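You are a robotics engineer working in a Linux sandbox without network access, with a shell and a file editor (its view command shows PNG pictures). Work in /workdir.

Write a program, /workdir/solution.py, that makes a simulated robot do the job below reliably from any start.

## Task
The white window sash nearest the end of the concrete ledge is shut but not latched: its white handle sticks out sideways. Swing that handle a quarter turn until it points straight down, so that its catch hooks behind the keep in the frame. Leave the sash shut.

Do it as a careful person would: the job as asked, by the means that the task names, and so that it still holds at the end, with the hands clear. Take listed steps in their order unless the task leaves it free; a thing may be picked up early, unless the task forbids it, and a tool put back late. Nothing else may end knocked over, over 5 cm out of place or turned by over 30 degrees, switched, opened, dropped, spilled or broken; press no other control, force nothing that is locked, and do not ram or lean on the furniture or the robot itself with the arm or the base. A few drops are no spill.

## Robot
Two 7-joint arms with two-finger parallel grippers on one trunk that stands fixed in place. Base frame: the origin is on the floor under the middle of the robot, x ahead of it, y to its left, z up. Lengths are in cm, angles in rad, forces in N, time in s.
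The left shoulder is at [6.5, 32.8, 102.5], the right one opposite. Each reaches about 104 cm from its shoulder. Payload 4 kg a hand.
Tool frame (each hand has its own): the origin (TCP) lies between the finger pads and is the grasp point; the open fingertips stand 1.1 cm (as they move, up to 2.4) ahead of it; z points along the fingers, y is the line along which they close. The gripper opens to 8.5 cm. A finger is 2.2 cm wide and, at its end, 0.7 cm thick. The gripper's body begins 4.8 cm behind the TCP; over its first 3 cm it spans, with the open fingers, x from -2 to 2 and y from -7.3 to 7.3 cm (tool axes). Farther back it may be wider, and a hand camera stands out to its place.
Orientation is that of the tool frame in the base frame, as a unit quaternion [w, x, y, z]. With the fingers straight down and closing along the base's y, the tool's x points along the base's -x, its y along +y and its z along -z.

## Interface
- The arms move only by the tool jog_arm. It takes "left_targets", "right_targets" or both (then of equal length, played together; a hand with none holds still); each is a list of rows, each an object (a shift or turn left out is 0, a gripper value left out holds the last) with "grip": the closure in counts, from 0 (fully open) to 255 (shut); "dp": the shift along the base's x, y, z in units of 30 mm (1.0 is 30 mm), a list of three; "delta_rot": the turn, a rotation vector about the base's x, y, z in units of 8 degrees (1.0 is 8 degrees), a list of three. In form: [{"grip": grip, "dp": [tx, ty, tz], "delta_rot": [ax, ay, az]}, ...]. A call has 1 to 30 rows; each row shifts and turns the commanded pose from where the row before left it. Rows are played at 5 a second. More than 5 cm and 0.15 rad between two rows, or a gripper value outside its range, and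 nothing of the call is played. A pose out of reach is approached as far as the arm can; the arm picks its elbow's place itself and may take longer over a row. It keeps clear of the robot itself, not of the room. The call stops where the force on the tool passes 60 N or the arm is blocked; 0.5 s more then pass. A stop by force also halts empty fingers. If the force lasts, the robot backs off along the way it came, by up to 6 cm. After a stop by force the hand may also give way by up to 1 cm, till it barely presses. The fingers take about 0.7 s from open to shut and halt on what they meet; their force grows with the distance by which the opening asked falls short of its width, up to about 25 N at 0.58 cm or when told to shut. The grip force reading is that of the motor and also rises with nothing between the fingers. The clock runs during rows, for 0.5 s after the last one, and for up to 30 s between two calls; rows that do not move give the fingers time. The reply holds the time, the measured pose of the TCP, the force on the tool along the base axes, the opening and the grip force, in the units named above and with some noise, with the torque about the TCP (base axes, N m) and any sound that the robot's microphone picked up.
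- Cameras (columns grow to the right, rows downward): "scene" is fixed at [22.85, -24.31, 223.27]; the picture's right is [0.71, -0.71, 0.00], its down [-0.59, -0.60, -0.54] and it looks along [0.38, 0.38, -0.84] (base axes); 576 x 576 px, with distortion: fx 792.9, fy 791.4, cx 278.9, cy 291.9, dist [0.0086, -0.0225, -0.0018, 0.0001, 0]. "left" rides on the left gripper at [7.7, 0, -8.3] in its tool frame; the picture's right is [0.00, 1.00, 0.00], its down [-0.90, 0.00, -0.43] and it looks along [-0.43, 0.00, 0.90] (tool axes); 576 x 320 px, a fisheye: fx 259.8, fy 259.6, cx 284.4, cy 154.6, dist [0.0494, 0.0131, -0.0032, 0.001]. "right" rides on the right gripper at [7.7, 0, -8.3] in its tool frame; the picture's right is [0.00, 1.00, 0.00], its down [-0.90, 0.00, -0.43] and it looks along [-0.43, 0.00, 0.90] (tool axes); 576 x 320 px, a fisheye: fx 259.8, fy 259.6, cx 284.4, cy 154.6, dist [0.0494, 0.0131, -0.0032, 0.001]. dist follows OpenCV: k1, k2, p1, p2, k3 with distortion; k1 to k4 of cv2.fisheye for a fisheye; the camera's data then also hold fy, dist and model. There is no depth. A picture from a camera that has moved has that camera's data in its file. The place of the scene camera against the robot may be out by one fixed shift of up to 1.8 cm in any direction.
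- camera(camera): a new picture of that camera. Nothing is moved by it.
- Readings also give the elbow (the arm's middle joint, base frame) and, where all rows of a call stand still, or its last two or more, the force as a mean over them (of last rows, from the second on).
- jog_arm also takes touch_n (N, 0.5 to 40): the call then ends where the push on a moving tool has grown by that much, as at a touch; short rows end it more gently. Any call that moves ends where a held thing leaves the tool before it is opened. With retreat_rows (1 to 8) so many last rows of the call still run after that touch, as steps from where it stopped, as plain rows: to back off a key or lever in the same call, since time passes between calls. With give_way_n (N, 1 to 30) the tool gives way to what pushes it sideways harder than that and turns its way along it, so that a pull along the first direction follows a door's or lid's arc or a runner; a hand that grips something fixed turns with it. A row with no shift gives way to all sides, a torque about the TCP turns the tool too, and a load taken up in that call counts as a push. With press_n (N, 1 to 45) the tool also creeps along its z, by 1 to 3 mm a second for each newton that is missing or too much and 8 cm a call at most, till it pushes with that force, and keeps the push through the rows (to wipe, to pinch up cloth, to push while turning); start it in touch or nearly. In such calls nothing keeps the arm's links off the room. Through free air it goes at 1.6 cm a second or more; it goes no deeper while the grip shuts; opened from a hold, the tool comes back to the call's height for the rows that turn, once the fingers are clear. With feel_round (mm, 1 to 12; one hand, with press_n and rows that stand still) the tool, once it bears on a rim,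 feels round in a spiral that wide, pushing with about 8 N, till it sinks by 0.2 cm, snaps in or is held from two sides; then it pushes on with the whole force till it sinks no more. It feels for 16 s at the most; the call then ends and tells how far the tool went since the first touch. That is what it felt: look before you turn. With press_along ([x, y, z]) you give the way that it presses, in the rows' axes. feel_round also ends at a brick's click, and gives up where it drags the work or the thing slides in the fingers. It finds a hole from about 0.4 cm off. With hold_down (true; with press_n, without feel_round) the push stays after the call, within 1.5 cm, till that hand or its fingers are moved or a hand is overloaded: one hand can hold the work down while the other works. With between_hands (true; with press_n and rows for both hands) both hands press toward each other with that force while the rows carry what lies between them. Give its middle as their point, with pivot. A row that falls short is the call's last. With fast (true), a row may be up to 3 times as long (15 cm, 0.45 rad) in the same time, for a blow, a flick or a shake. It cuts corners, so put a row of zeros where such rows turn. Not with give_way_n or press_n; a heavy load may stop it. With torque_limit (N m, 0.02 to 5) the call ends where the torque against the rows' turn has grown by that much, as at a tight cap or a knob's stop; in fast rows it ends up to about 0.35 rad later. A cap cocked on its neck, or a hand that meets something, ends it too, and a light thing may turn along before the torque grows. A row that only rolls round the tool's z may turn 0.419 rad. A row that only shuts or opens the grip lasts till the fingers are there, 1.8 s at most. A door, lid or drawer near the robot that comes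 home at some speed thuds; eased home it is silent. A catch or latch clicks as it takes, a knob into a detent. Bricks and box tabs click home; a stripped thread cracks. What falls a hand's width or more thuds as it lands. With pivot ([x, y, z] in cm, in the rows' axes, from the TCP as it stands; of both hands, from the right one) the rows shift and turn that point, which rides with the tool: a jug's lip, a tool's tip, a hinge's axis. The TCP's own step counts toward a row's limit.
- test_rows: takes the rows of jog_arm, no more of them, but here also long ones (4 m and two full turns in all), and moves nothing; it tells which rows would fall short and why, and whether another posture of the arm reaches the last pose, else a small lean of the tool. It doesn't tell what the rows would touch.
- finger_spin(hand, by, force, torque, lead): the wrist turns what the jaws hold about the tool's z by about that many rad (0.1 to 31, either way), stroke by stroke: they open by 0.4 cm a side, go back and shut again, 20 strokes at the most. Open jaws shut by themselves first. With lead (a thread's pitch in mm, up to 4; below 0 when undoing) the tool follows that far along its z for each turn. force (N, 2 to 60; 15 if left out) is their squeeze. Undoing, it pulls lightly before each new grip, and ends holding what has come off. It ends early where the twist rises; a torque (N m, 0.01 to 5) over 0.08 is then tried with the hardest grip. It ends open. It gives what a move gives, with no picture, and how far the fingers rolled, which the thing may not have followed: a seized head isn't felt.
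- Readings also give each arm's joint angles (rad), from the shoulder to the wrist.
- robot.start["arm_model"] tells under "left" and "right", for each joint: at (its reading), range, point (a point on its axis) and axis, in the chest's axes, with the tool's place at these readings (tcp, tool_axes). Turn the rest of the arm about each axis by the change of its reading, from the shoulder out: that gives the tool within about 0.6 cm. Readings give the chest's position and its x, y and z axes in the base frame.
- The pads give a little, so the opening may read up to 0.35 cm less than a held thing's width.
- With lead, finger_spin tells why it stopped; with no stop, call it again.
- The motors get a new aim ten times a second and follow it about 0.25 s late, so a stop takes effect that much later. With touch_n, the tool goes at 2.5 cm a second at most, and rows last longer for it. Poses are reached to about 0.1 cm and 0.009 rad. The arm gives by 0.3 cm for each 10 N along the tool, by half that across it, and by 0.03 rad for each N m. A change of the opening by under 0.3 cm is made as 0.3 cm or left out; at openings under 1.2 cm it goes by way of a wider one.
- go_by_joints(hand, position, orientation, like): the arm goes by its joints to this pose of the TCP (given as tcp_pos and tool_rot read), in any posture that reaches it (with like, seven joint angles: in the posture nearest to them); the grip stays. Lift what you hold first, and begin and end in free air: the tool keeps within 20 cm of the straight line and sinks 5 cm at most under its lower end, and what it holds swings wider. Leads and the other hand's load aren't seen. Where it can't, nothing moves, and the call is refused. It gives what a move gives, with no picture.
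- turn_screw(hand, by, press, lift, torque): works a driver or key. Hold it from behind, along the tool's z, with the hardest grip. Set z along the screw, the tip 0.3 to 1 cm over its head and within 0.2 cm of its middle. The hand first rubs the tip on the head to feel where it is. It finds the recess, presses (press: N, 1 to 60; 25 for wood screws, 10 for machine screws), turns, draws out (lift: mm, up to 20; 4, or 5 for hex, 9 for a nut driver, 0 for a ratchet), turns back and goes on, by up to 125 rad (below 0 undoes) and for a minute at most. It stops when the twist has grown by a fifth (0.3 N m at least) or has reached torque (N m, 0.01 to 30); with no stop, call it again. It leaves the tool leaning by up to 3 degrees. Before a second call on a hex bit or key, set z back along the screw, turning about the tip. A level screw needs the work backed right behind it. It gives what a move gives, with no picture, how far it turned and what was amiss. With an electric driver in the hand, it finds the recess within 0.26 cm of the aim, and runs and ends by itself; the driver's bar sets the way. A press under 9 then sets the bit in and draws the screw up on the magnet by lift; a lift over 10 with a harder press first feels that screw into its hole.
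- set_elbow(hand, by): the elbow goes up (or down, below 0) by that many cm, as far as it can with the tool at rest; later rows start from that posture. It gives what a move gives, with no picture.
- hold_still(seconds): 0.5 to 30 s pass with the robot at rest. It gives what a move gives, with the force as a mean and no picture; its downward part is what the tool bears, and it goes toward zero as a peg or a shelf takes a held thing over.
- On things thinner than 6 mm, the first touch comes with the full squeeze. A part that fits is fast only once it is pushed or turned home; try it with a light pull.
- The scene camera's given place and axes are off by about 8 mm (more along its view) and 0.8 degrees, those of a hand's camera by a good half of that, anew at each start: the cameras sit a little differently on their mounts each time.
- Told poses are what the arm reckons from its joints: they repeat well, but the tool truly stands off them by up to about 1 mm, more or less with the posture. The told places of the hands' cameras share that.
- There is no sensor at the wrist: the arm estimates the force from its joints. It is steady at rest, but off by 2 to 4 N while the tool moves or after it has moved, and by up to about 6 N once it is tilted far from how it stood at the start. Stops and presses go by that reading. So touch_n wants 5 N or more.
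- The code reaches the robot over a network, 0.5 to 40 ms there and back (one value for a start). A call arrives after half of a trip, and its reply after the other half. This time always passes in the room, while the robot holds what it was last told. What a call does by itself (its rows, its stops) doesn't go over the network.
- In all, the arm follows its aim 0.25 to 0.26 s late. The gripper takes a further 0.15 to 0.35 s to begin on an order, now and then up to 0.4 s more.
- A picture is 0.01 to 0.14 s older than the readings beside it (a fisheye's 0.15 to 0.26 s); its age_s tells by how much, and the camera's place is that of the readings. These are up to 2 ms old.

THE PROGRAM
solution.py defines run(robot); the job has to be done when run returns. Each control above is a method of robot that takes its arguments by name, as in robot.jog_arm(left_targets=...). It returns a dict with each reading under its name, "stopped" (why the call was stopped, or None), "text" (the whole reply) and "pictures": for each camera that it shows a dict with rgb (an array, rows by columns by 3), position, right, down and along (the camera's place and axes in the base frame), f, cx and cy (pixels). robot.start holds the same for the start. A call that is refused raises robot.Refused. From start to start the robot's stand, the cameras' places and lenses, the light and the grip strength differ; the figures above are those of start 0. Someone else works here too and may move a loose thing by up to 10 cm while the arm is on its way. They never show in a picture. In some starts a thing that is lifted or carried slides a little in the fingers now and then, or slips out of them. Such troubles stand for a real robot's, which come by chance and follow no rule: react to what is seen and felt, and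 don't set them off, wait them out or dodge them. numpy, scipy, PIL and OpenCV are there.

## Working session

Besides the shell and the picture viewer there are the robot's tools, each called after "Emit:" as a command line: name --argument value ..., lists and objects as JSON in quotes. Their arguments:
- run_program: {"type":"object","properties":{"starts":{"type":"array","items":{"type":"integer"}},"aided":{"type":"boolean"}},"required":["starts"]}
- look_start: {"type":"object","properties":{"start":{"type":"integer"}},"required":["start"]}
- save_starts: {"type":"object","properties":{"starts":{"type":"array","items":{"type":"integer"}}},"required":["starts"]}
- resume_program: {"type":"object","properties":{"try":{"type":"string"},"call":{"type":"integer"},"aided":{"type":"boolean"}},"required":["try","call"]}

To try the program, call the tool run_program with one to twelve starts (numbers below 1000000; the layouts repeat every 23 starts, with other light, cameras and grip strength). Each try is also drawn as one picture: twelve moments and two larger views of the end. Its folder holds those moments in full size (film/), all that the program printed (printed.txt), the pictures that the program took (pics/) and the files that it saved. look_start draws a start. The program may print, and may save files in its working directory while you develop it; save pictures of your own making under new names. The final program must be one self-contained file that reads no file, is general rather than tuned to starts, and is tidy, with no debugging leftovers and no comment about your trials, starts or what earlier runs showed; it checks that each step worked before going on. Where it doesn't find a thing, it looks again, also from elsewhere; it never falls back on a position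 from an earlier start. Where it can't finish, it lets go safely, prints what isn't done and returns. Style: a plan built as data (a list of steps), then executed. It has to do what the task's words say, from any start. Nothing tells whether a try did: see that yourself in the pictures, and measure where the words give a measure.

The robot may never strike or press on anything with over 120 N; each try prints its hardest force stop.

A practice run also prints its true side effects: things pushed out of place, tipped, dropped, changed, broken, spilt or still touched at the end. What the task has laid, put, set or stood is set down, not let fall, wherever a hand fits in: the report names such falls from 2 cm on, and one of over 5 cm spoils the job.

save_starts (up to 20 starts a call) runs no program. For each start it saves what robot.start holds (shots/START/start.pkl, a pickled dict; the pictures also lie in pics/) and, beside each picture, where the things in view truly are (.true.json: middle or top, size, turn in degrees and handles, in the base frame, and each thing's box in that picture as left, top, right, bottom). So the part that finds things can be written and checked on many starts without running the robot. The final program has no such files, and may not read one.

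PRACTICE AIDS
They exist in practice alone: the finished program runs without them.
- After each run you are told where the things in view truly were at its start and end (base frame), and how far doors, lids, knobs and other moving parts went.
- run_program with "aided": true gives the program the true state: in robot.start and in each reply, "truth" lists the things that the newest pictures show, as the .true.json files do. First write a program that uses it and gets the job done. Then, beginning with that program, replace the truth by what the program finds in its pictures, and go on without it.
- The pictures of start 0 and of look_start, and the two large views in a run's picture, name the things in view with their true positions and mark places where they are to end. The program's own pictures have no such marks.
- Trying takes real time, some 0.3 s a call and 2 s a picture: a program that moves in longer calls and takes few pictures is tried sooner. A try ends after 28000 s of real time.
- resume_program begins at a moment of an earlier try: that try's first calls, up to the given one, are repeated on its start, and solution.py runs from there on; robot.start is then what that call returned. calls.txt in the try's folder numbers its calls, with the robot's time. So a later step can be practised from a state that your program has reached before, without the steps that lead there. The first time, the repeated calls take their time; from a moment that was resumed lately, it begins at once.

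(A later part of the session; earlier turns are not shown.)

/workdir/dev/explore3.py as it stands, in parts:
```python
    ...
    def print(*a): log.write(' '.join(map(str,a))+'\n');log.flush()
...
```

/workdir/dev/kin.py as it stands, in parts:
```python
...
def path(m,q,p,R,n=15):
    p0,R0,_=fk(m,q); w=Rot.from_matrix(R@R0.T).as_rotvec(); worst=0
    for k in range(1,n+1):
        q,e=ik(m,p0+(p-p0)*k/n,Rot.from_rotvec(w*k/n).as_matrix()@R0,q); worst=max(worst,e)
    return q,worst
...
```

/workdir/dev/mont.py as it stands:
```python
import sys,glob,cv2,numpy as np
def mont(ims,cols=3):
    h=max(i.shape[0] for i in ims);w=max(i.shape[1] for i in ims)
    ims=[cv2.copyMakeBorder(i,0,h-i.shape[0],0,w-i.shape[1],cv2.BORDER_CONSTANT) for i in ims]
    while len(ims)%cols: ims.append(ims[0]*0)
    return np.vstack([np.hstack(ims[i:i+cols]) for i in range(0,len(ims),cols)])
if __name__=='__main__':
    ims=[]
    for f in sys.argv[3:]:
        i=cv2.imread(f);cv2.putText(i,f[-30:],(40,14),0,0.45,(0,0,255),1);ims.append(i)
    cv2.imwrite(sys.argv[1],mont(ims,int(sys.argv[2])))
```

View /workdir/pics/a.png

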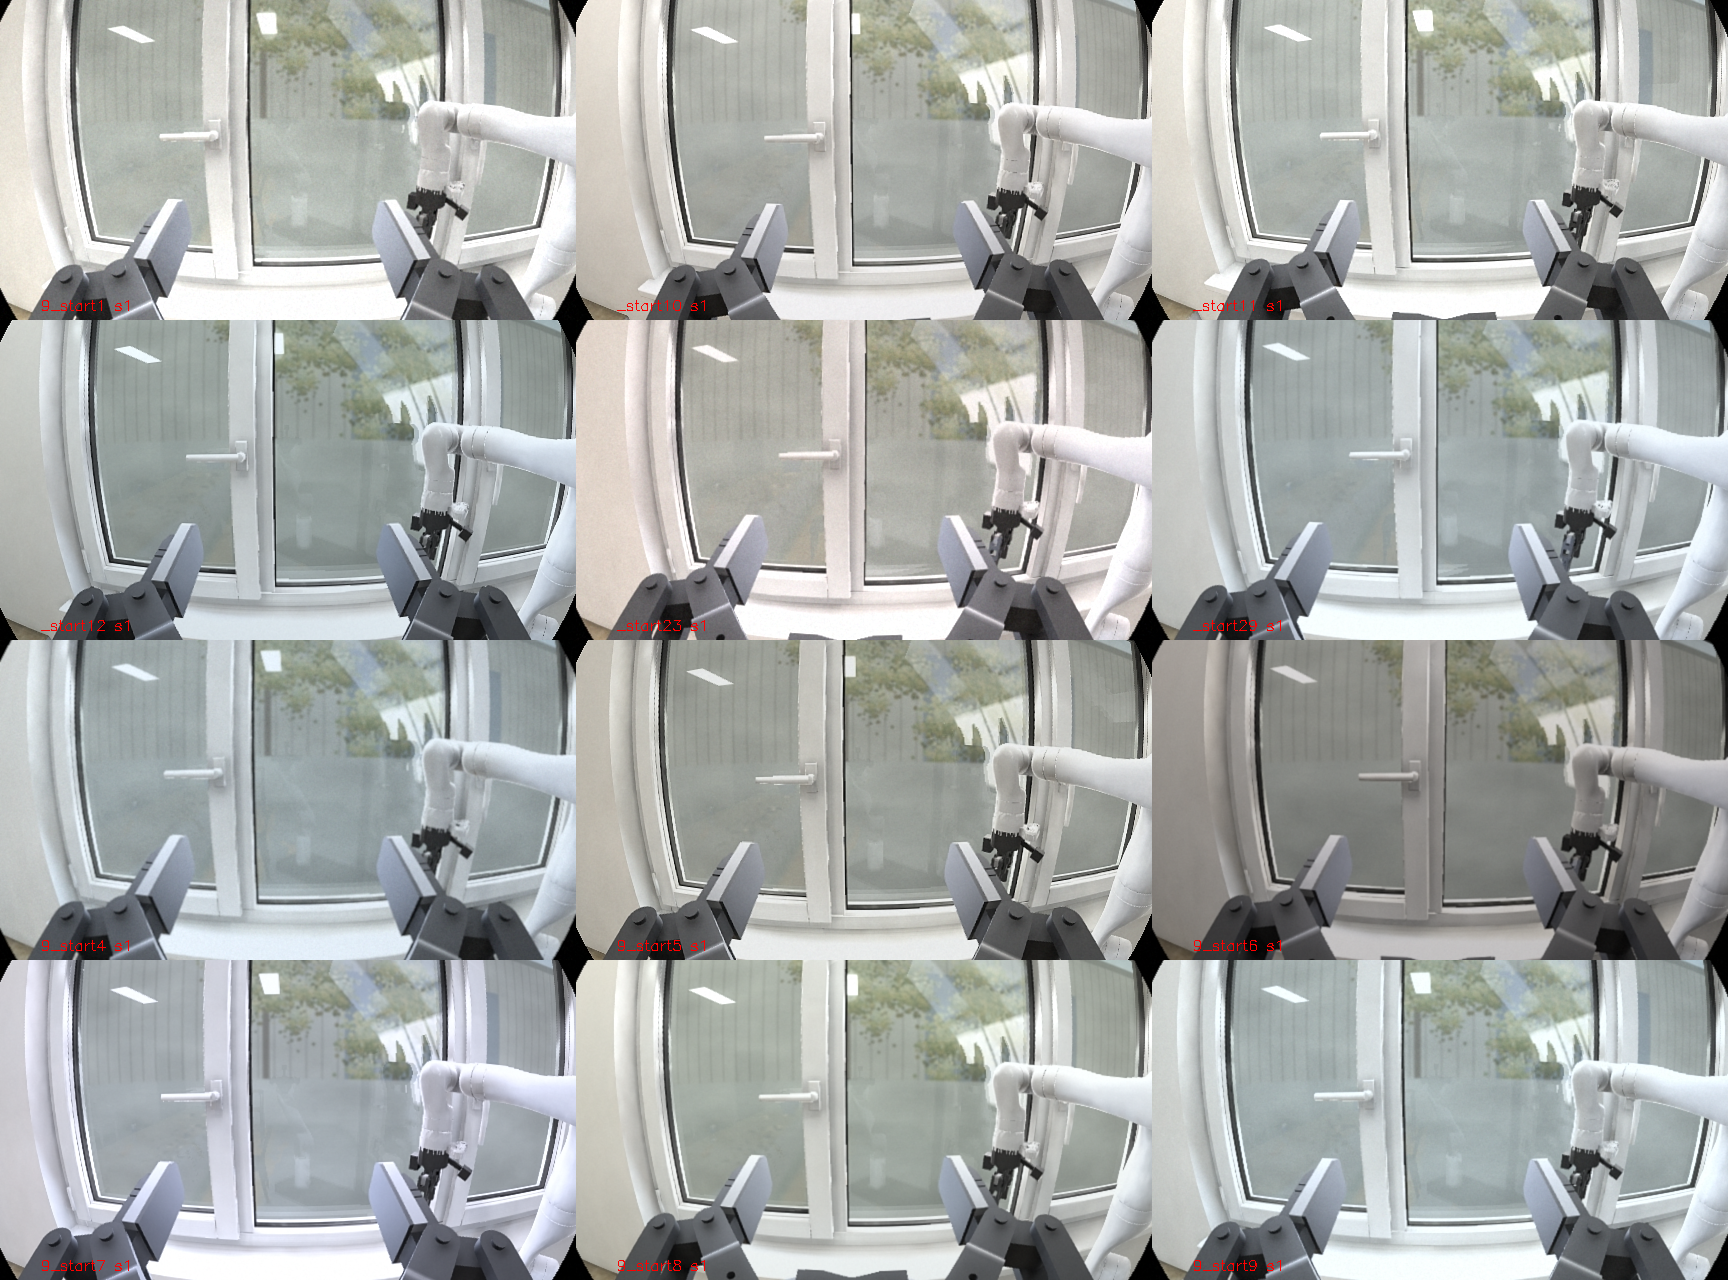

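View /workdir/pics/b.png

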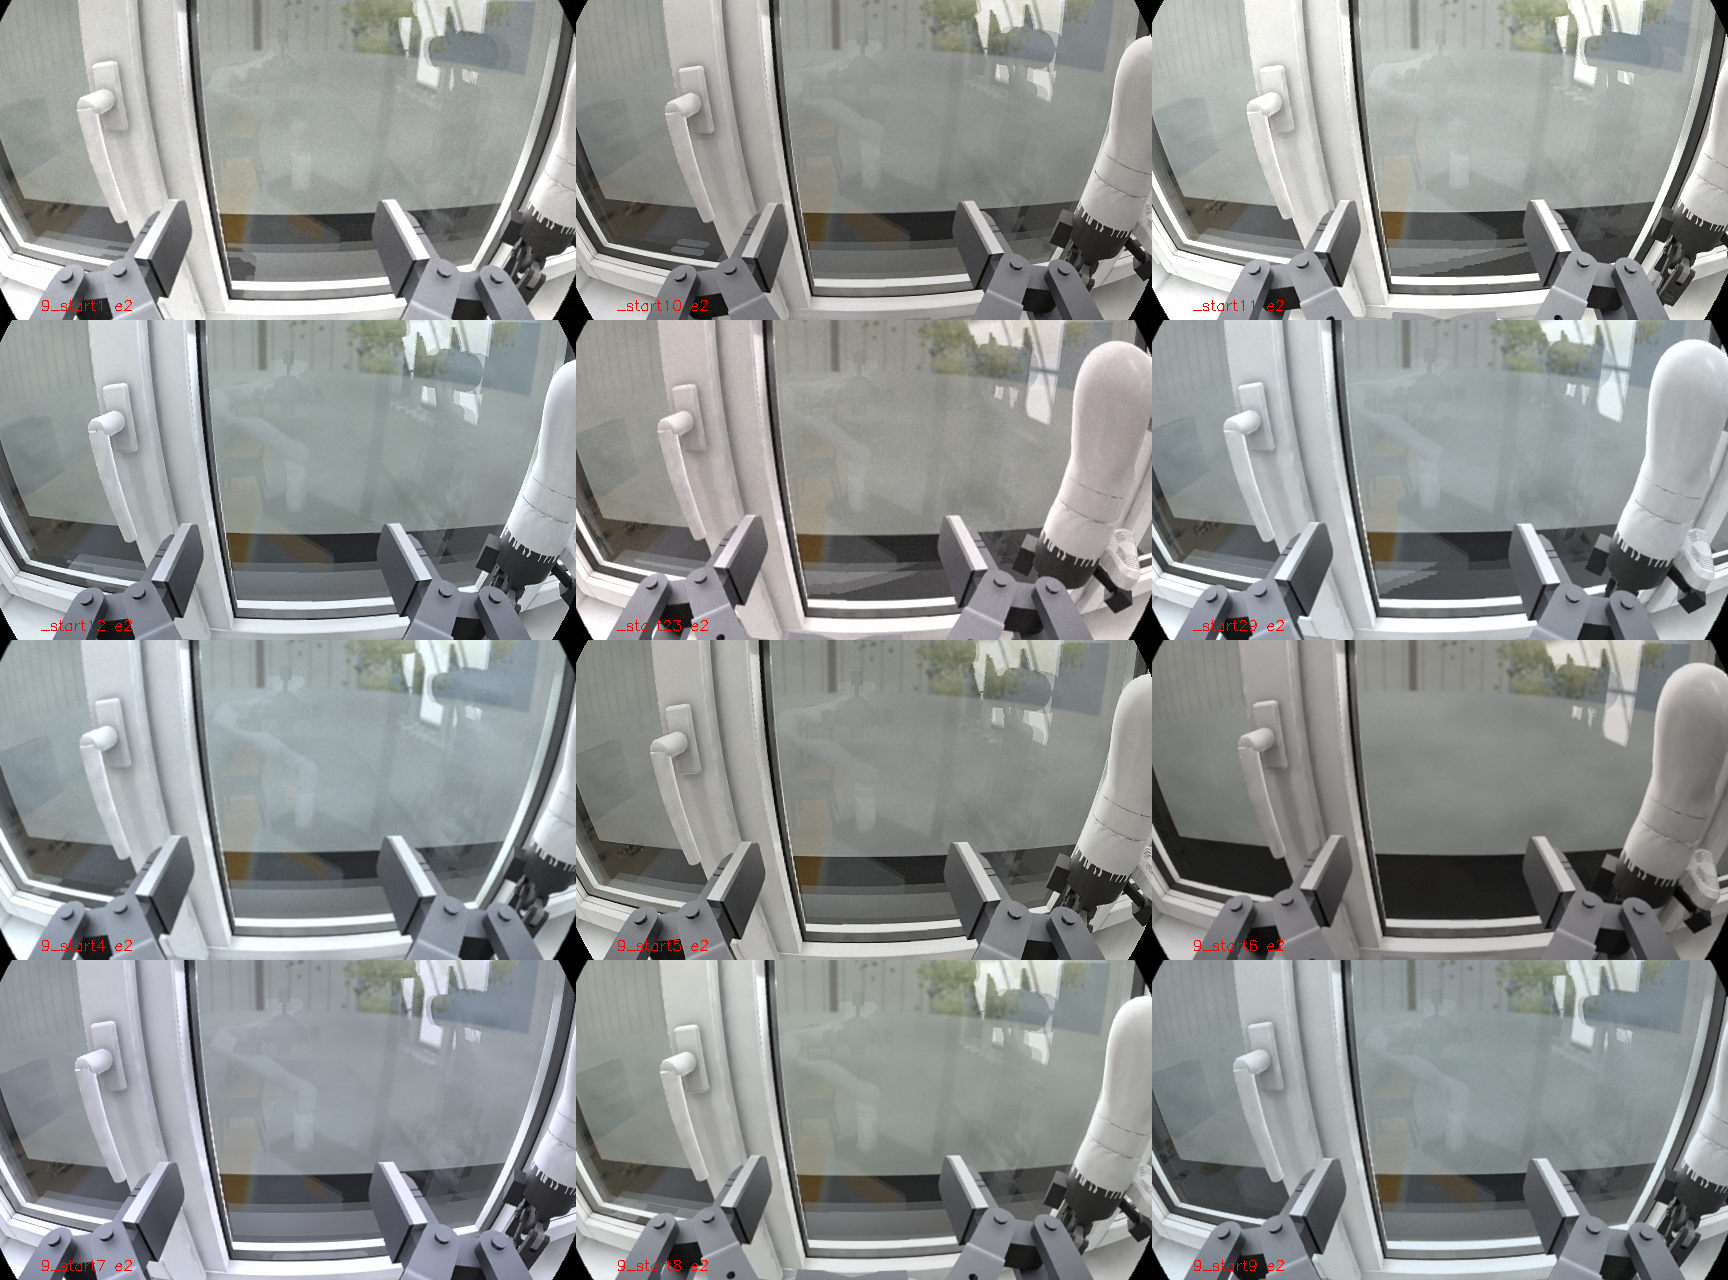

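Emit:
save_starts --starts '[40,41,42,43,44,45,46,47,48,49,50,51,52,53,54,55,56,57,58,59]'

```text
shots/40: start.pkl, pics/000_scene.true.json, pics/000_right.true.json, pics/000_left.true.json
shots/41: start.pkl, pics/000_scene.true.json, pics/000_right.true.json, pics/000_left.true.json
shots/42: start.pkl, pics/000_scene.true.json, pics/000_right.true.json, pics/000_left.true.json
shots/43: start.pkl, pics/000_scene.true.json, pics/000_right.true.json, pics/000_left.true.json
shots/44: start.pkl, pics/000_scene.true.json, pics/000_right.true.json, pics/000_left.true.json
shots/45: start.pkl, pics/000_scene.true.json, pics/000_right.true.json, pics/000_left.true.json
shots/46: start.pkl, pics/000_scene.true.json, pics/000_right.true.json, pics/000_left.true.json
shots/47: start.pkl, pics/000_scene.true.json, pics/000_right.true.json, pics/000_left.true.json
shots/48: start.pkl, pics/000_scene.true.json, pics/000_right.true.json, pics/000_left.true.json
shots/49: start.pkl, pics/000_scene.true.json, pics/000_right.true.json, pics/000_left.true.json
shots/50: start.pkl, pics/000_scene.true.json, pics/000_right.true.json, pics/000_left.true.json
shots/51: start.pkl, pics/000_scene.true.json, pics/000_right.true.json, pics/000_left.true.json
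shots/52: start.pkl, pics/000_scene.true.json, pics/000_right.true.json, pics/000_left.true.json
shots/53: start.pkl, pics/000_scene.true.json, pics/000_right.true.json, pics/000_left.true.json
shots/54: start.pkl, pics/000_scene.true.json, pics/000_right.true.json, pics/000_left.true.json
shots/55: start.pkl, pics/000_scene.true.json, pics/000_right.true.json, pics/000_left.true.json
shots/56: start.pkl, pics/000_scene.true.json, pics/000_right.true.json, pics/000_left.true.json
shots/57: start.pkl, pics/000_scene.true.json, pics/000_right.true.json, pics/000_left.true.json
shots/58: start.pkl, pics/000_scene.true.json, pics/000_right.true.json, pics/000_left.true.json
shots/59: start.pkl, pics/000_scene.true.json, pics/000_right.true.json, pics/000_left.true.json
```

Emit:
save_starts --starts '[60,61,62,63,64,65,66,67,68,69,70,71,72,73,74,75,76,77,78,79]'

```text
shots/60: start.pkl, pics/000_scene.true.json, pics/000_right.true.json, pics/000_left.true.json
shots/61: start.pkl, pics/000_scene.true.json, pics/000_right.true.json, pics/000_left.true.json
shots/62: start.pkl, pics/000_scene.true.json, pics/000_right.true.json, pics/000_left.true.json
shots/63: start.pkl, pics/000_scene.true.json, pics/000_right.true.json, pics/000_left.true.json
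shots/64: start.pkl, pics/000_scene.true.json, pics/000_right.true.json, pics/000_left.true.json
shots/65: start.pkl, pics/000_scene.true.json, pics/000_right.true.json, pics/000_left.true.json
shots/66: start.pkl, pics/000_scene.true.json, pics/000_right.true.json, pics/000_left.true.json
shots/67: start.pkl, pics/000_scene.true.json, pics/000_right.true.json, pics/000_left.true.json
shots/68: start.pkl, pics/000_scene.true.json, pics/000_right.true.json, pics/000_left.true.json
shots/69: start.pkl, pics/000_scene.true.json, pics/000_right.true.json, pics/000_left.true.json
shots/70: start.pkl, pics/000_scene.true.json, pics/000_right.true.json, pics/000_left.true.json
shots/71: start.pkl, pics/000_scene.true.json, pics/000_right.true.json, pics/000_left.true.json
shots/72: start.pkl, pics/000_scene.true.json, pics/000_right.true.json, pics/000_left.true.json
shots/73: start.pkl, pics/000_scene.true.json, pics/000_right.true.json, pics/000_left.true.json
shots/74: start.pkl, pics/000_scene.true.json, pics/000_right.true.json, pics/000_left.true.json
shots/75: start.pkl, pics/000_scene.true.json, pics/000_right.true.json, pics/000_left.true.json
shots/76: start.pkl, pics/000_scene.true.json, pics/000_right.true.json, pics/000_left.true.json
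shots/77: start.pkl, pics/000_scene.true.json, pics/000_right.true.json, pics/000_left.true.json
shots/78: start.pkl, pics/000_scene.true.json, pics/000_right.true.json, pics/000_left.true.json
shots/79: start.pkl, pics/000_scene.true.json, pics/000_right.true.json, pics/000_left.true.json
```

```bash
cd /workdir; cat > dev/light.py <<'EOF'
import glob,cv2,numpy as np,sys
sys.path.insert(0,'/workdir/dev')
from mont import mont
rows=[]
for d in glob.glob('shots/*'):
    s=int(d.split('/')[1]);i=cv2.imread(d+'/pics/000_right.png').astype(float)
    sill=i[60:110,240:290].mean();glass=i[235:275,25:70].mean()
    rows.append((glass/sill,s,sill,glass,cv2.Laplacian(i[60:110,240:290].mean(2),cv2.CV_64F).std()))
rows.sort()
print([(s,round(r,2)) for r,s,*_ in rows])
print('grain',[(x[1],round(x[4],1)) for x in sorted(rows,key=lambda x:-x[4])[:8]])
print('dark',[(x[1],round(x[2])) for x in sorted(rows,key=lambda x:x[2])[:8]])
ims=[]
for r,s,*_ in rows[:3]+rows[-9:]:
    i=cv2.resize(cv2.imread(f'shots/{s}/pics/000_right.png'),None,fx=.6,fy=.6);cv2.putText(i,str(s),(40,30),0,0.8,(0,0,255),2);ims.append(i)
cv2.imwrite('pics/a.png',mont(ims,4))
EOF
python3 dev/light.py | sed 's/np.float64//g'
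```

```text
[(47, (0.52)), (63, (0.53)), (1, (0.53)), (13, (0.53)), (50, (0.54)), (76, (0.54)), (27, (0.54)), (57, (0.55)), (45, (0.55)), (24, (0.56)), (9, (0.56)), (59, (0.56)), (46, (0.56)), (23, (0.57)), (70, (0.57)), (36, (0.57)), (34, (0.58)), (64, (0.58)), (11, (0.58)), (6, (0.59)), (7, (0.59)), (78, (0.59)), (37, (0.59)), (4, (0.6)), (42, (0.6)), (68, (0.6)), (18, (0.6)), (31, (0.6)), (74, (0.6)), (28, (0.6)), (60, (0.61)), (32, (0.61)), (0, (0.61)), (5, (0.61)), (14, (0.61)), (65, (0.61)), (66, (0.61)), (71, (0.61)), (73, (0.61)), (15, (0.61)), (12, (0.62)), (49, (0.63)), (20, (0.63)), (53, (0.63)), (54, (0.63)), (35, (0.63)), (33, (0.63)), (2, (0.63)), (75, (0.64)), (8, (0.64)), (17, (0.64)), (26, (0.64)), (3, (0.64)), (41, (0.64)), (55, (0.64)), (29, (0.65)), (62, (0.65)), (77, (0.65)), (72, (0.65)), (30, (0.65)), (48, (0.66)), (56, (0.66)), (69, (0.66)), (51, (0.66)), (10, (0.66)), (44, (0.66)), (40, (0.67)), (19, (0.67)), (38, (0.67)), (21, (0.68)), (22, (0.68)), (58, (0.68)), (39, (0.68)), (79, (0.68)), (67, (0.68)), (43, (0.69)), (16, (0.69)), (61, (0.72)), (25, (0.72)), (52, (0.72))]
grain [(11, (6.8)), (18, (6.8)), (70, (6.6)), (20, (6.6)), (31, (6.5)), (5, (6.4)), (28, (6.3)), (57, (6.3))]
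dark [(60, 209), (61, 213), (56, 217), (54, 217), (63, 217), (57, 219), (38, 219), (24, 219)]
```

View /workdir/pics/a.png

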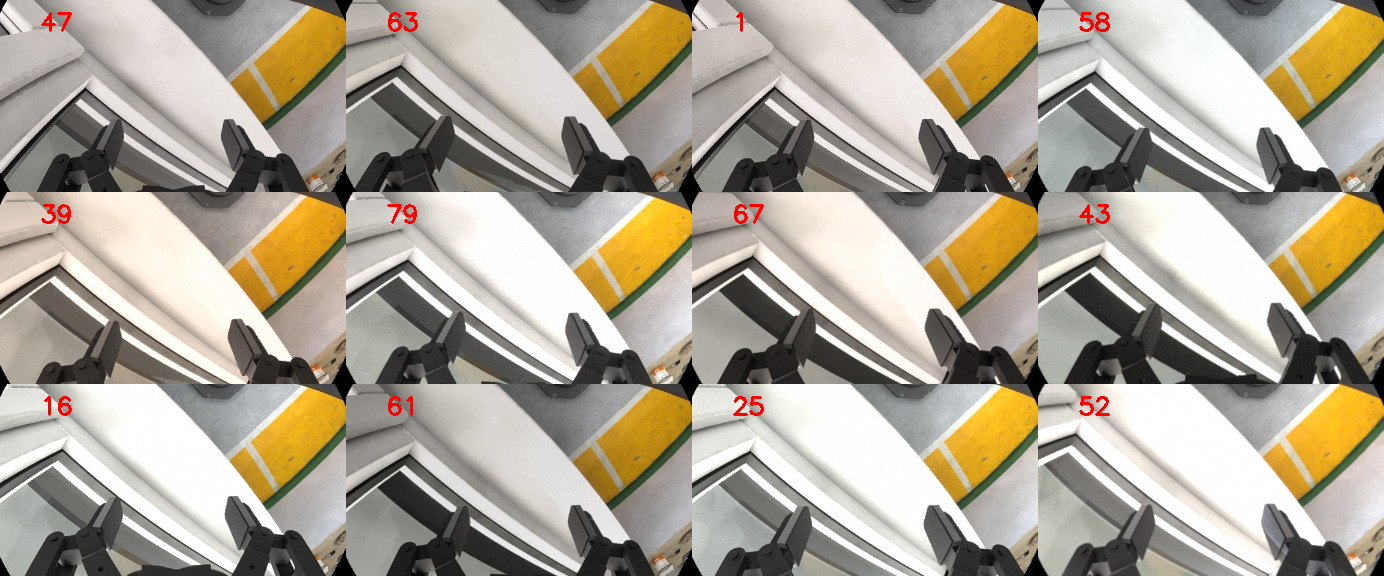

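```bash
cd /workdir; python3 - <<'EOF'
import glob,cv2,numpy as np
rows=[]
for d in glob.glob('shots/*'):
    s=int(d.split('/')[1]);i=cv2.imread(d+'/pics/000_right.png').astype(float)
    rows.append((int(np.percentile(i[150:200,60:130].mean(2),25)),s))
print(sorted(rows)[:24])
EOF
```

```text
[(33, 6), (36, 61), (39, 43), (41, 38), (42, 46), (44, 74), (48, 67), (52, 33), (56, 68), (62, 57), (63, 64), (64, 2), (65, 28), (66, 18), (66, 34), (67, 15), (67, 30), (67, 56), (68, 63), (69, 71), (71, 20), (71, 79), (72, 29), (75, 59)]
```

Emit:
run_program --starts '[61,43,38,46,74,67,52,60]' --aided true

```text
start 61: the program ran to its end; ended at 63 s after 43 calls; force stops 0; side effects: none; picture: runs/012_start61/film.png
truly, at the start (base frame, cm): left window handle middle [74.7, -0.1, 138.8], turned to 90.0 degrees (shut 0.0, open 90.0)
truly, at the end (base frame, cm): left window handle middle [71.7, -3.1, 134.7], turned to 0.0 degrees (shut 0.0, open 90.0); left window sash middle [94.9, 9.6, 148.5], turned to 0.0 degrees (shut 0.0, open 80.0)
truly, parts that move: left window handle turns from 0 (shut) to 90 (open) degrees: 90 at the start, -0 to 90 on the way, 0 at the end; right window handle turns from 0 (shut) to 90 (open) degrees: 0 at the start, 0 to 0 on the way, 0 at the end; left window sash turns from 0 (shut) to 80 (open) degrees: 0 at the start, 0 to 0 on the way, 0 at the end

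start 43: the program ran to its end; ended at 62 s after 42 calls; force stops 0; side effects: none; picture: runs/012_start43/film.png
truly, at the start (base frame, cm): left window handle middle [74.7, -0.1, 138.8], turned to 90.0 degrees (shut 0.0, open 90.0)
truly, at the end (base frame, cm): left window handle middle [71.7, -3.1, 134.7], turned to 0.0 degrees (shut 0.0, open 90.0); left window sash middle [94.9, 9.6, 148.5], turned to 0.0 degrees (shut 0.0, open 80.0)
truly, parts that move: left window handle turns from 0 (shut) to 90 (open) degrees: 90 at the start, -0 to 90 on the way, 0 at the end; right window handle turns from 0 (shut) to 90 (open) degrees: 0 at the start, 0 to 0 on the way, 0 at the end; left window sash turns from 0 (shut) to 80 (open) degrees: 0 at the start, 0 to 0 on the way, 0 at the end

start 38: the program ran to its end; ended at 64 s after 42 calls; force stops 0; side effects: none; picture: runs/012_start38/film.png
truly, at the start (base frame, cm): left window handle middle [74.7, -0.1, 138.8], turned to 90.0 degrees (shut 0.0, open 90.0)
truly, at the end (base frame, cm): left window handle middle [71.7, -3.1, 134.7], turned to 0.0 degrees (shut 0.0, open 90.0); left window sash middle [94.9, 9.6, 148.5], turned to 0.0 degrees (shut 0.0, open 80.0)
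truly, parts that move: left window handle turns from 0 (shut) to 90 (open) degrees: 90 at the start, -0 to 90 on the way, 0 at the end; right window handle turns from 0 (shut) to 90 (open) degrees: 0 at the start, 0 to 0 on the way, 0 at the end; left window sash turns from 0 (shut) to 80 (open) degrees: 0 at the start, 0 to 0 on the way, 0 at the end

start 46: the program ran to its end; ended at 62 s after 42 calls; force stops 0; side effects: none; picture: runs/012_start46/film.png
truly, at the start (base frame, cm): left window handle middle [71.1, -3.6, 138.8], turned to 90.0 degrees (shut 0.0, open 90.0)
truly, at the end (base frame, cm): left window handle middle [68.2, -6.6, 134.7], turned to 0.0 degrees (shut 0.0, open 90.0); left window sash middle [91.4, 6.0, 148.5], turned to 0.0 degrees (shut 0.0, open 80.0)
truly, parts that move: left window handle turns from 0 (shut) to 90 (open) degrees: 90 at the start, -0 to 90 on the way, 0 at the end; right window handle turns from 0 (shut) to 90 (open) degrees: 0 at the start, 0 to 0 on the way, 0 at the end; left window sash turns from 0 (shut) to 80 (open) degrees: 0 at the start, 0 to 0 on the way, 0 at the end

start 74: the program ran to its end; ended at 63 s after 42 calls; force stops 0; side effects: none; picture: runs/012_start74/film.png
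truly, at the start (base frame, cm): left window handle middle [74.7, -0.1, 138.8], turned to 90.0 degrees (shut 0.0, open 90.0)
truly, at the end (base frame, cm): left window handle middle [71.7, -3.1, 134.7], turned to 0.0 degrees (shut 0.0, open 90.0); left window sash middle [94.9, 9.6, 148.5], turned to 0.0 degrees (shut 0.0, open 80.0)
truly, parts that move: left window handle turns from 0 (shut) to 90 (open) degrees: 90 at the start, -0 to 90 on the way, 0 at the end; right window handle turns from 0 (shut) to 90 (open) degrees: 0 at the start, 0 to 0 on the way, 0 at the end; left window sash turns from 0 (shut) to 80 (open) degrees: 0 at the start, 0 to 0 on the way, 0 at the end

start 67: the program ran to its end; ended at 63 s after 43 calls; force stops 0; side effects: none; picture: runs/012_start67/film.png
truly, at the start (base frame, cm): left window handle middle [74.7, -0.1, 138.8], turned to 90.0 degrees (shut 0.0, open 90.0)
truly, at the end (base frame, cm): left window handle middle [71.7, -3.1, 134.7], turned to 0.0 degrees (shut 0.0, open 90.0); left window sash middle [94.9, 9.6, 148.5], turned to 0.0 degrees (shut 0.0, open 80.0)
truly, parts that move: left window handle turns from 0 (shut) to 90 (open) degrees: 90 at the start, -0 to 90 on the way, 0 at the end; right window handle turns from 0 (shut) to 90 (open) degrees: 0 at the start, 0 to 0 on the way, 0 at the end; left window sash turns from 0 (shut) to 80 (open) degrees: 0 at the start, 0 to 0 on the way, 0 at the end

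start 52: the program ran to its end; ended at 63 s after 43 calls; force stops 0; side effects: none; picture: runs/012_start52/film.png
truly, at the start (base frame, cm): left window handle middle [71.1, -3.6, 138.8], turned to 90.0 degrees (shut 0.0, open 90.0)
truly, at the end (base frame, cm): left window handle middle [68.2, -6.6, 134.7], turned to 0.0 degrees (shut 0.0, open 90.0); left window sash middle [91.3, 6.0, 148.5], turned to 0.0 degrees (shut 0.0, open 80.0)
truly, parts that move: left window handle turns from 0 (shut) to 90 (open) degrees: 90 at the start, -0 to 90 on the way, 0 at the end; right window handle turns from 0 (shut) to 90 (open) degrees: 0 at the start, 0 to 0 on the way, 0 at the end; left window sash turns from 0 (shut) to 80 (open) degrees: 0 at the start, 0 to 0 on the way, 0 at the end

start 60: the program ran to its end; ended at 64 s after 43 calls; force stops 0; side effects: none; picture: runs/012_start60/film.png
truly, at the start (base frame, cm): left window handle middle [74.7, -0.1, 138.8], turned to 90.0 degrees (shut 0.0, open 90.0)
truly, at the end (base frame, cm): left window handle middle [71.7, -3.1, 134.7], turned to 0.0 degrees (shut 0.0, open 90.0); left window sash middle [94.9, 9.6, 148.5], turned to 0.0 degrees (shut 0.0, open 80.0)
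truly, parts that move: left window handle turns from 0 (shut) to 90 (open) degrees: 90 at the start, -0 to 90 on the way, 0 at the end; right window handle turns from 0 (shut) to 90 (open) degrees: 0 at the start, 0 to 0 on the way, 0 at the end; left window sash turns from 0 (shut) to 80 (open) degrees: 0 at the start, 0 to 0 on the way, 0 at the end
```

```bash
cd /workdir; python3 - <<'EOF'
import sys,glob,pickle,cv2
sys.path.insert(0,'/workdir/dev')
from mont import mont
ims=[]
for d in ['runs/009_start6']+[f'runs/010_start{s}' for s in (61,43,46)]:
    t,shots=pickle.load(open(d+'/shots.pkl','rb'))
    for tag,p,_ in shots:
        if tag in ('s0','c2','e0'):
            i=p['rgb'][...,::-1].copy();cv2.putText(i,d[-8:]+' '+tag,(40,310),0,0.5,(0,0,255),1);ims.append(i)
cv2.imwrite('pics/a.png',mont(ims,3))
EOF
```

```text
Traceback (most recent call last):
  File "<stdin>", line 6, in <module>
FileNotFoundError: [Errno 2] No such file or directory: 'runs/010_start61/shots.pkl'
```

View /workdir/pics/a.png

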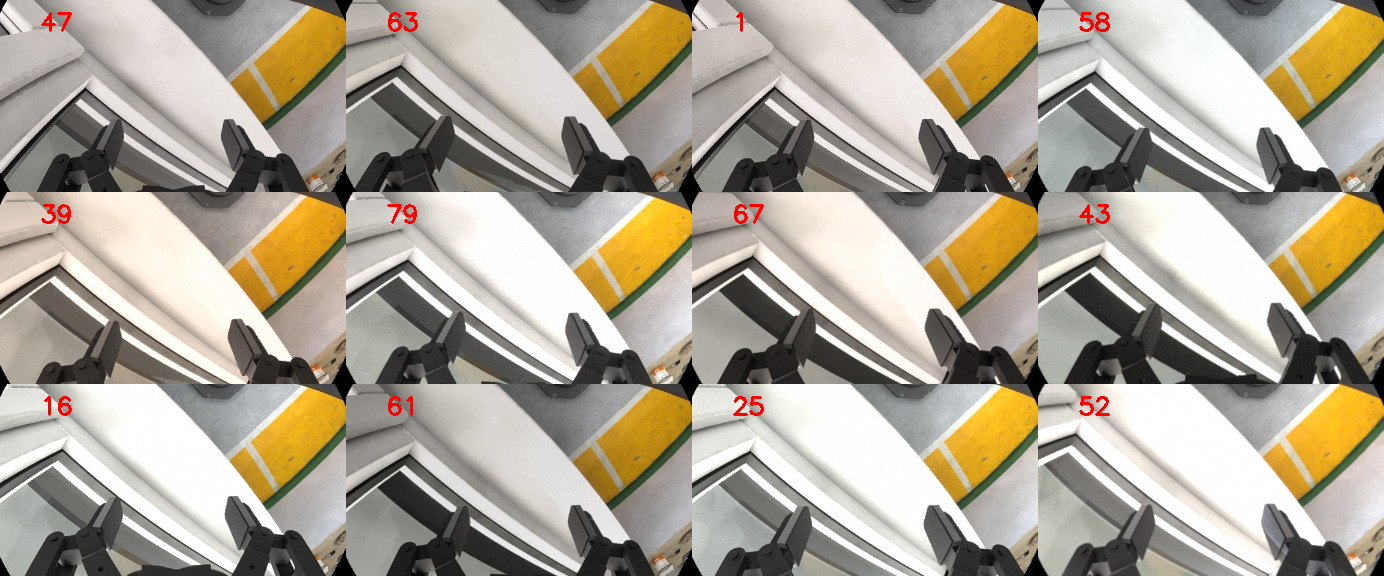

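```bash
cd /workdir; python3 - <<'EOF'
import sys,glob,pickle,cv2
sys.path.insert(0,'/workdir/dev')
from mont import mont
ims=[]
for d in ['runs/009_start6']+[f'runs/012_start{s}' for s in (61,43)]:
    t,shots=pickle.load(open(d+'/shots.pkl','rb'))
    for tag,p,_ in shots:
        if tag in ('s0','c2','e0'):
            i=p['rgb'][...,::-1].copy();cv2.putText(i,d[-8:]+' '+tag,(40,310),0,0.5,(0,0,255),1);ims.append(i)
cv2.imwrite('pics/a.png',mont(ims,3))
EOF
```

```text
(no output)
```

View /workdir/pics/a.png

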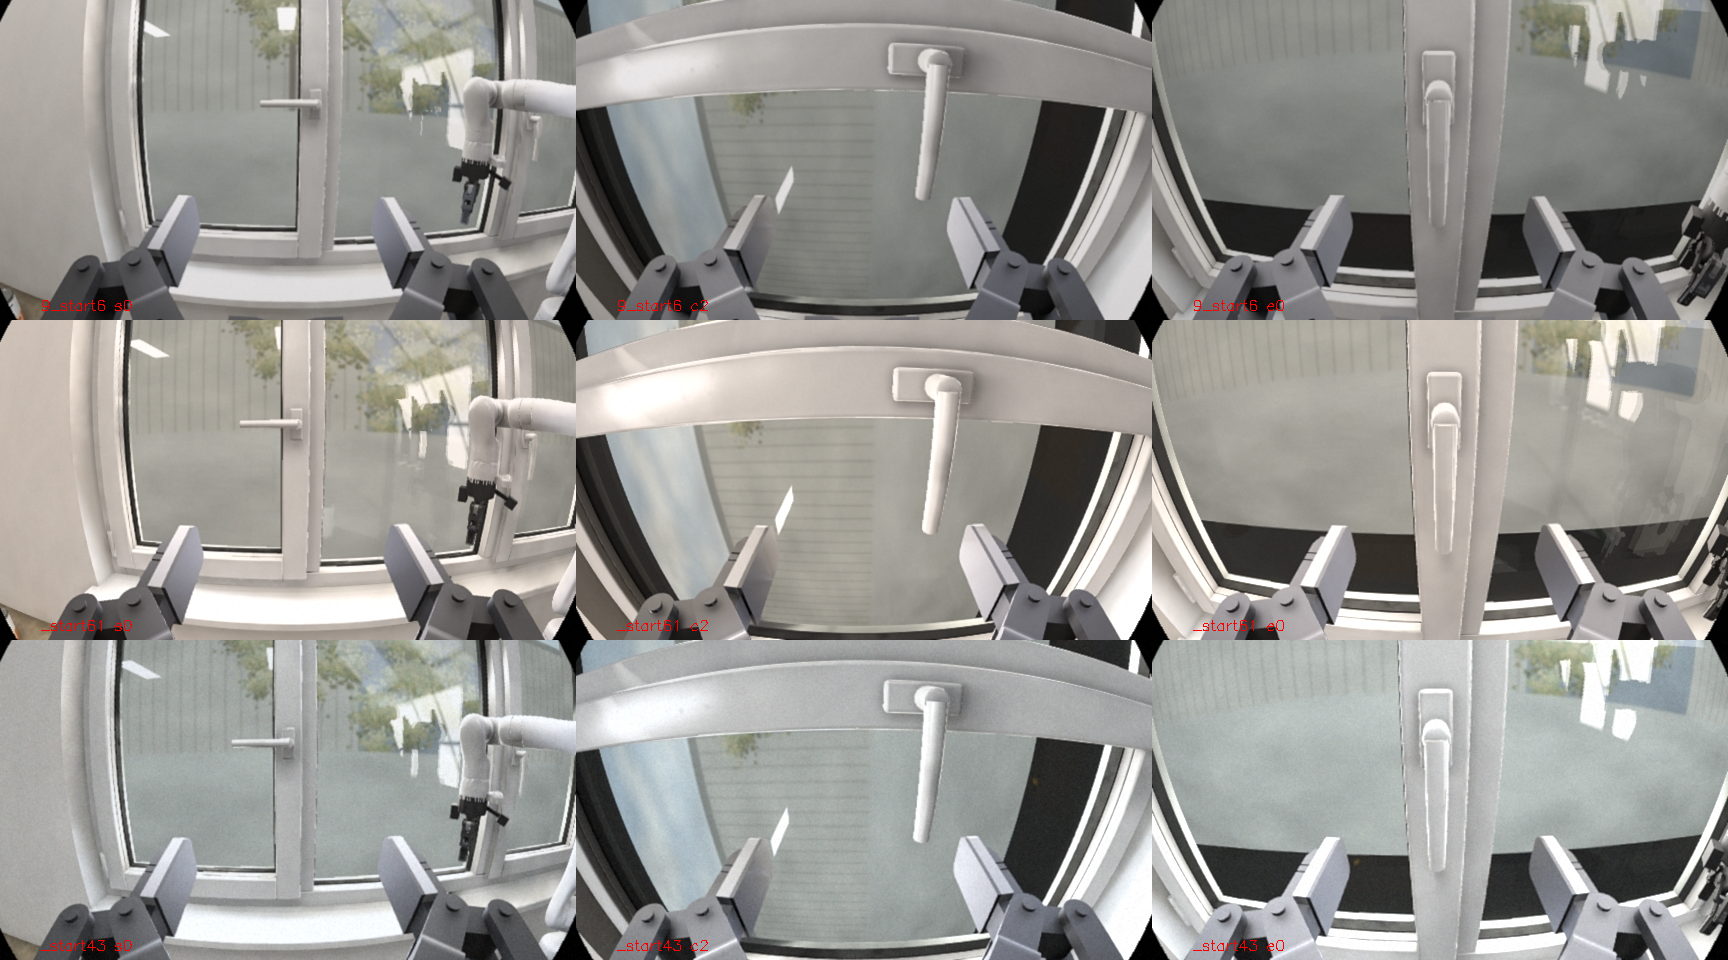

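```bash
cd /workdir; cat > dev/vision.py <<'EOF'
from dataclasses import dataclass, field, replace

import cv2
import numpy as np
from scipy.ndimage import gaussian_filter1d, map_coordinates
from scipy.optimize import least_squares
from scipy.spatial.transform import Rotation

UP = np.array([0.0, 0.0, 1.0])

# The lever's shape (cm): a tapered rod on a spindle, standing off the sash.
LEVER_LENGTH = 12.4
ROOT_RADIUS = 0.95
TIP_RADIUS = 0.76
OVER_GLASS = 4.0        # from here to the tip, the sideways lever lies before the pane


def unit(v):
    return v / np.linalg.norm(v, axis=-1, keepdims=True)


def spin(vector):
    """Rotation matrix of a rotation vector."""
    return Rotation.from_rotvec(vector).as_matrix()


class View:
    """A picture together with its camera's geometry."""

    def __init__(self, picture):
        self.grey = cv2.cvtColor(picture["rgb"], cv2.COLOR_RGB2GRAY)
        self.log = np.log(self.grey.astype(np.float32) + 8)
        self.position = np.array(picture["position"], float)
        self.axes = np.array([picture["right"], picture["down"], picture["along"]], float)
        self.matrix = np.array([[picture["f"], 0, picture["cx"]],
                                [0, picture["fy"], picture["cy"]], [0, 0, 1]])
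        self.dist = np.array(picture["dist"], float)
        self.fisheye = picture["model"] == "fisheye"

    def rays(self, pixels):
        """Base-frame directions of pixels."""
        undistort = cv2.fisheye.undistortPoints if self.fisheye else cv2.undistortPoints
        flat = undistort(pixels.reshape(-1, 1, 2).astype(float), self.matrix, self.dist)[:, 0]
        return unit(np.c_[flat, np.ones(len(flat))] @ self.axes)

    def project(self, points, mount=np.zeros(6)):
        """Pixels of base-frame points in a fisheye that is off by mount (shift, turn)."""
        local = ((points - self.position) @ self.axes.T - mount[:3]) @ spin(mount[3:])
        radius = np.hypot(local[..., 0], local[..., 1]) + 1e-9
        angle = np.arctan2(radius, local[..., 2])
        scale = angle * np.polyval([*self.dist[::-1], 1], angle ** 2) / radius
        return local[..., :2] * scale[..., None] * self.matrix.diagonal()[:2] + self.matrix[:2, 2]

    def sample(self, points, mount=np.zeros(6)):
        """Log brightness at base-frame points; NaN outside the picture."""
        pixels = self.project(points, mount)
        return map_coordinates(self.log, [pixels[..., 1], pixels[..., 0]], order=1, cval=np.nan)


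def wall_normal(views):
    """Level direction, away from the robot, square to most of the level lines in view."""
    planes, lengths = [], []
    for view in views:
        found = cv2.createLineSegmentDetector().detect(view.grey)[0]
        if found is not None:
            a, b = found[:, 0, :2], found[:, 0, 2:]
            planes.append(unit(np.cross(view.rays(a), view.rays(b))))
            lengths.append(np.linalg.norm(a - b, axis=1))
    planes, lengths = np.concatenate(planes), np.concatenate(lengths)
    keep = (lengths > 25) & (np.abs(planes[:, 2]) > 0.05)
    planes, lengths = planes[keep], lengths[keep]
    bearings = np.radians(np.arange(-90, 90, 0.1))
    normals = np.c_[np.cos(bearings), np.sin(bearings), np.zeros_like(bearings)]
    misfit = np.cross(UP, normals) @ planes.T / (0.01 + 0.6 / lengths)
    return normals[np.argmax(np.exp(-0.5 * misfit ** 2) @ lengths)]


@dataclass(frozen=True)
class Handle:
    root: np.ndarray        # where the lever's middle line meets the spindle
    normal: np.ndarray      # along the spindle, into the window
    side: int               # +1: the unlatched lever points left, seen from the room
    angle: float = 0.0      # rad; 0 is sideways, pi/2 is straight down
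    mount: np.ndarray = field(default_factory=lambda: np.zeros(6))  # the camera's error

    @property
    def sideways(self):
        return self.side * np.cross(UP, self.normal)

    def lever(self, angle):
        return np.cos(angle) * self.sideways - np.sin(angle) * UP

    def swing(self, angle):
        return self.lever(angle + np.pi / 2)


def search_lever(views, normal):
    """Sweep planes along the wall's normal for a light, level rod with one free end."""
    cell, focal, half = 0.4, 300.0, np.array([420, 300])
    left = np.cross(UP, normal)
    middle = np.mean([view.position for view in views], axis=0)
    columns, rows = np.meshgrid(np.arange(-half[0], half[0]), np.arange(-half[1], half[1]))
    grid = focal * normal - columns[..., None] * left - rows[..., None] * UP
    upright = [view.sample(view.position + grid) for view in views]
    size = np.array([250, 200])

    def shifted(image, right, down):
        return np.roll(image, (-round(down / cell), -round(right / cell)), axis=(0, 1))

    best = (-np.inf, None)
    for depth in np.arange(25.0, 90.0, 1.0):
        scores = {1: [], -1: []}
        for view, image in zip(views, upright):
            offset = middle + depth * normal - view.position
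            zoom = focal / (offset @ normal)
            corner = half - zoom * (np.array([offset @ left, offset @ UP]) + cell * size / 2)
            plane = cv2.warpAffine(image, np.c_[zoom * cell * np.eye(2), corner], tuple(size),
                                   flags=cv2.INTER_LINEAR | cv2.WARP_INVERSE_MAP, borderValue=np.nan)
            plane = cv2.sepFilter2D(plane, -1, np.ones(5) / 5, np.ones(3) / 3)
            above, below = shifted(plane, 0, -1.6), shifted(plane, 0, 1.6)
            rod = plane - np.maximum(above, below)
            for side in scores:
                parts = [shifted(rod, side * x, 0) for x in (1.2, 3.2, 5.2, 7.2)]
                parts.append(shifted(plane, side * 1.2, 0) - shifted(plane, -side * 1.2, 0))
                scores[side].append(np.min(parts, axis=0) + np.mean(parts, axis=0))
        for side, per_view in scores.items():
            score = np.nan_to_num(np.min(per_view, axis=0) + np.mean(per_view, axis=0), nan=-1) / 4
            row, column = np.unravel_index(np.argmax(score), score.shape)
            if score[row, column] > best[0]:
                right, down = cell * (np.array([column, row]) - size / 2)
                tip = middle + depth * normal - right * left - down * UP
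                best = (score[row, column], Handle(tip - side * LEVER_LENGTH * left, normal, side))
    return best
EOF
cat > dev/t1.py <<'EOF'
import sys,glob,pickle,time
sys.path.insert(0,'/workdir/dev')
from vision import *
np.set_printoptions(precision=2,suppress=True)
az=lambda n:np.degrees(np.arctan2(n[1],n[0]))+45
E=[]
for s in range(80):
    P=pickle.load(open(f'/workdir/shots/{s}/start.pkl','rb'))['pictures']
    E.append([az(wall_normal([View(P[k]) for k in ks])) for ks in (['scene'],['scene','left','right'],['right'])])
E=np.array(E);print(E.std(0),np.abs(E).max(0))
for d in sorted(glob.glob('/workdir/runs/009*')+glob.glob('/workdir/runs/012*')):
    t,shots=pickle.load(open(d+'/shots.pkl','rb'));P=pickle.load(open(d+'/startpics.pkl','rb'))
    V={tag:View(p) for tag,p,_ in shots}
    S=[V[k] for k in ('s0','s1','s2')]
    n0=wall_normal([View(p) for p in P.values()]);n=wall_normal(S+[View(p) for p in P.values()])
    t0=time.time();sc,h=search_lever(S,n)
    N=np.array([1,-1,0])/2**.5;u=np.cross(UP,N);e=h.root-(np.array(t['pivot'])-4.3*N)
    print(d[-9:],'az %.2f %.2f %.2f'%(az(n0),az(wall_normal(S)),az(n)),'score %.3f'%sc,h.side,np.array([e@u,e@N,e[2]]),'%.1fs'%(time.time()-t0))
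EOF
python3 dev/t1.py
```

```text
[0.55 0.46 0.35] [1.5 1.4 1.1]
09_start1 az 0.50 -0.00 0.40 score 0.251 1 [ 0.04 -0.41  0.69] 0.4s
9_start10 az -0.30 0.10 -0.20 score 0.195 1 [-0.49  1.62 -0.04] 0.4s
9_start11 az -0.20 -0.20 -0.20 score 0.224 1 [-1.24  0.88  0.33] 0.4s
9_start12 az -0.10 -0.10 -0.10 score 0.259 1 [-0.9  -0.4   0.35] 0.4s
9_start23 az -0.70 -0.10 -0.60 score 0.216 1 [-0.03  0.71  0.29] 0.4s
9_start29 az -0.30 0.40 -0.20 score 0.236 1 [ 0.46 -0.14  0.74] 0.4s
09_start4 az -0.20 -0.40 -0.20 score 0.216 1 [-0.49 -0.19  1.11] 0.4s
09_start5 az -0.00 0.50 -0.00 score 0.203 -1 [13.08 -0.41 -0.05] 0.4s
09_start6 az 0.70 -0.70 0.50 score 0.250 -1 [11.87  1.56  0.3 ] 0.4s
09_start7 az -0.10 0.30 -0.00 score 0.203 1 [0.89 0.69 0.29] 0.4s
09_start8 az 0.50 0.20 0.40 score 0.228 1 [-0.09 -0.19  0.33] 0.4s
09_start9 az 0.30 -0.10 0.20 score 0.210 1 [-0.09 -0.24  0.74] 0.4s
2_start38 az 0.20 -0.30 0.10 score 0.238 1 [-0.83 -1.3   0.8 ] 0.4s
2_start43 az 0.60 1.00 0.60 score 0.220 -1 [12.77 -1.54  0.71] 0.4s
2_start46 az -0.10 0.40 -0.10 score 0.249 -1 [12.08  0.73  0.74] 0.4s
2_start52 az 0.30 0.40 0.30 score 0.185 1 [ 0.06 -1.18  0.32] 0.4s
2_start60 az 0.60 -0.10 0.50 score 0.261 1 [-0.31 -1.35  1.13] 0.4s
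2_start61 az 0.70 -0.20 0.60 score 0.219 1 [-1.5  -1.31  0.32] 0.4s
2_start67 az 0.20 0.10 0.20 score 0.214 -1 [12.24 -1.33  1.5 ] 0.5s
2_start74 az -0.20 0.40 -0.10 score 0.200 1 [-0.02  0.79 -0.04] 0.4s
```

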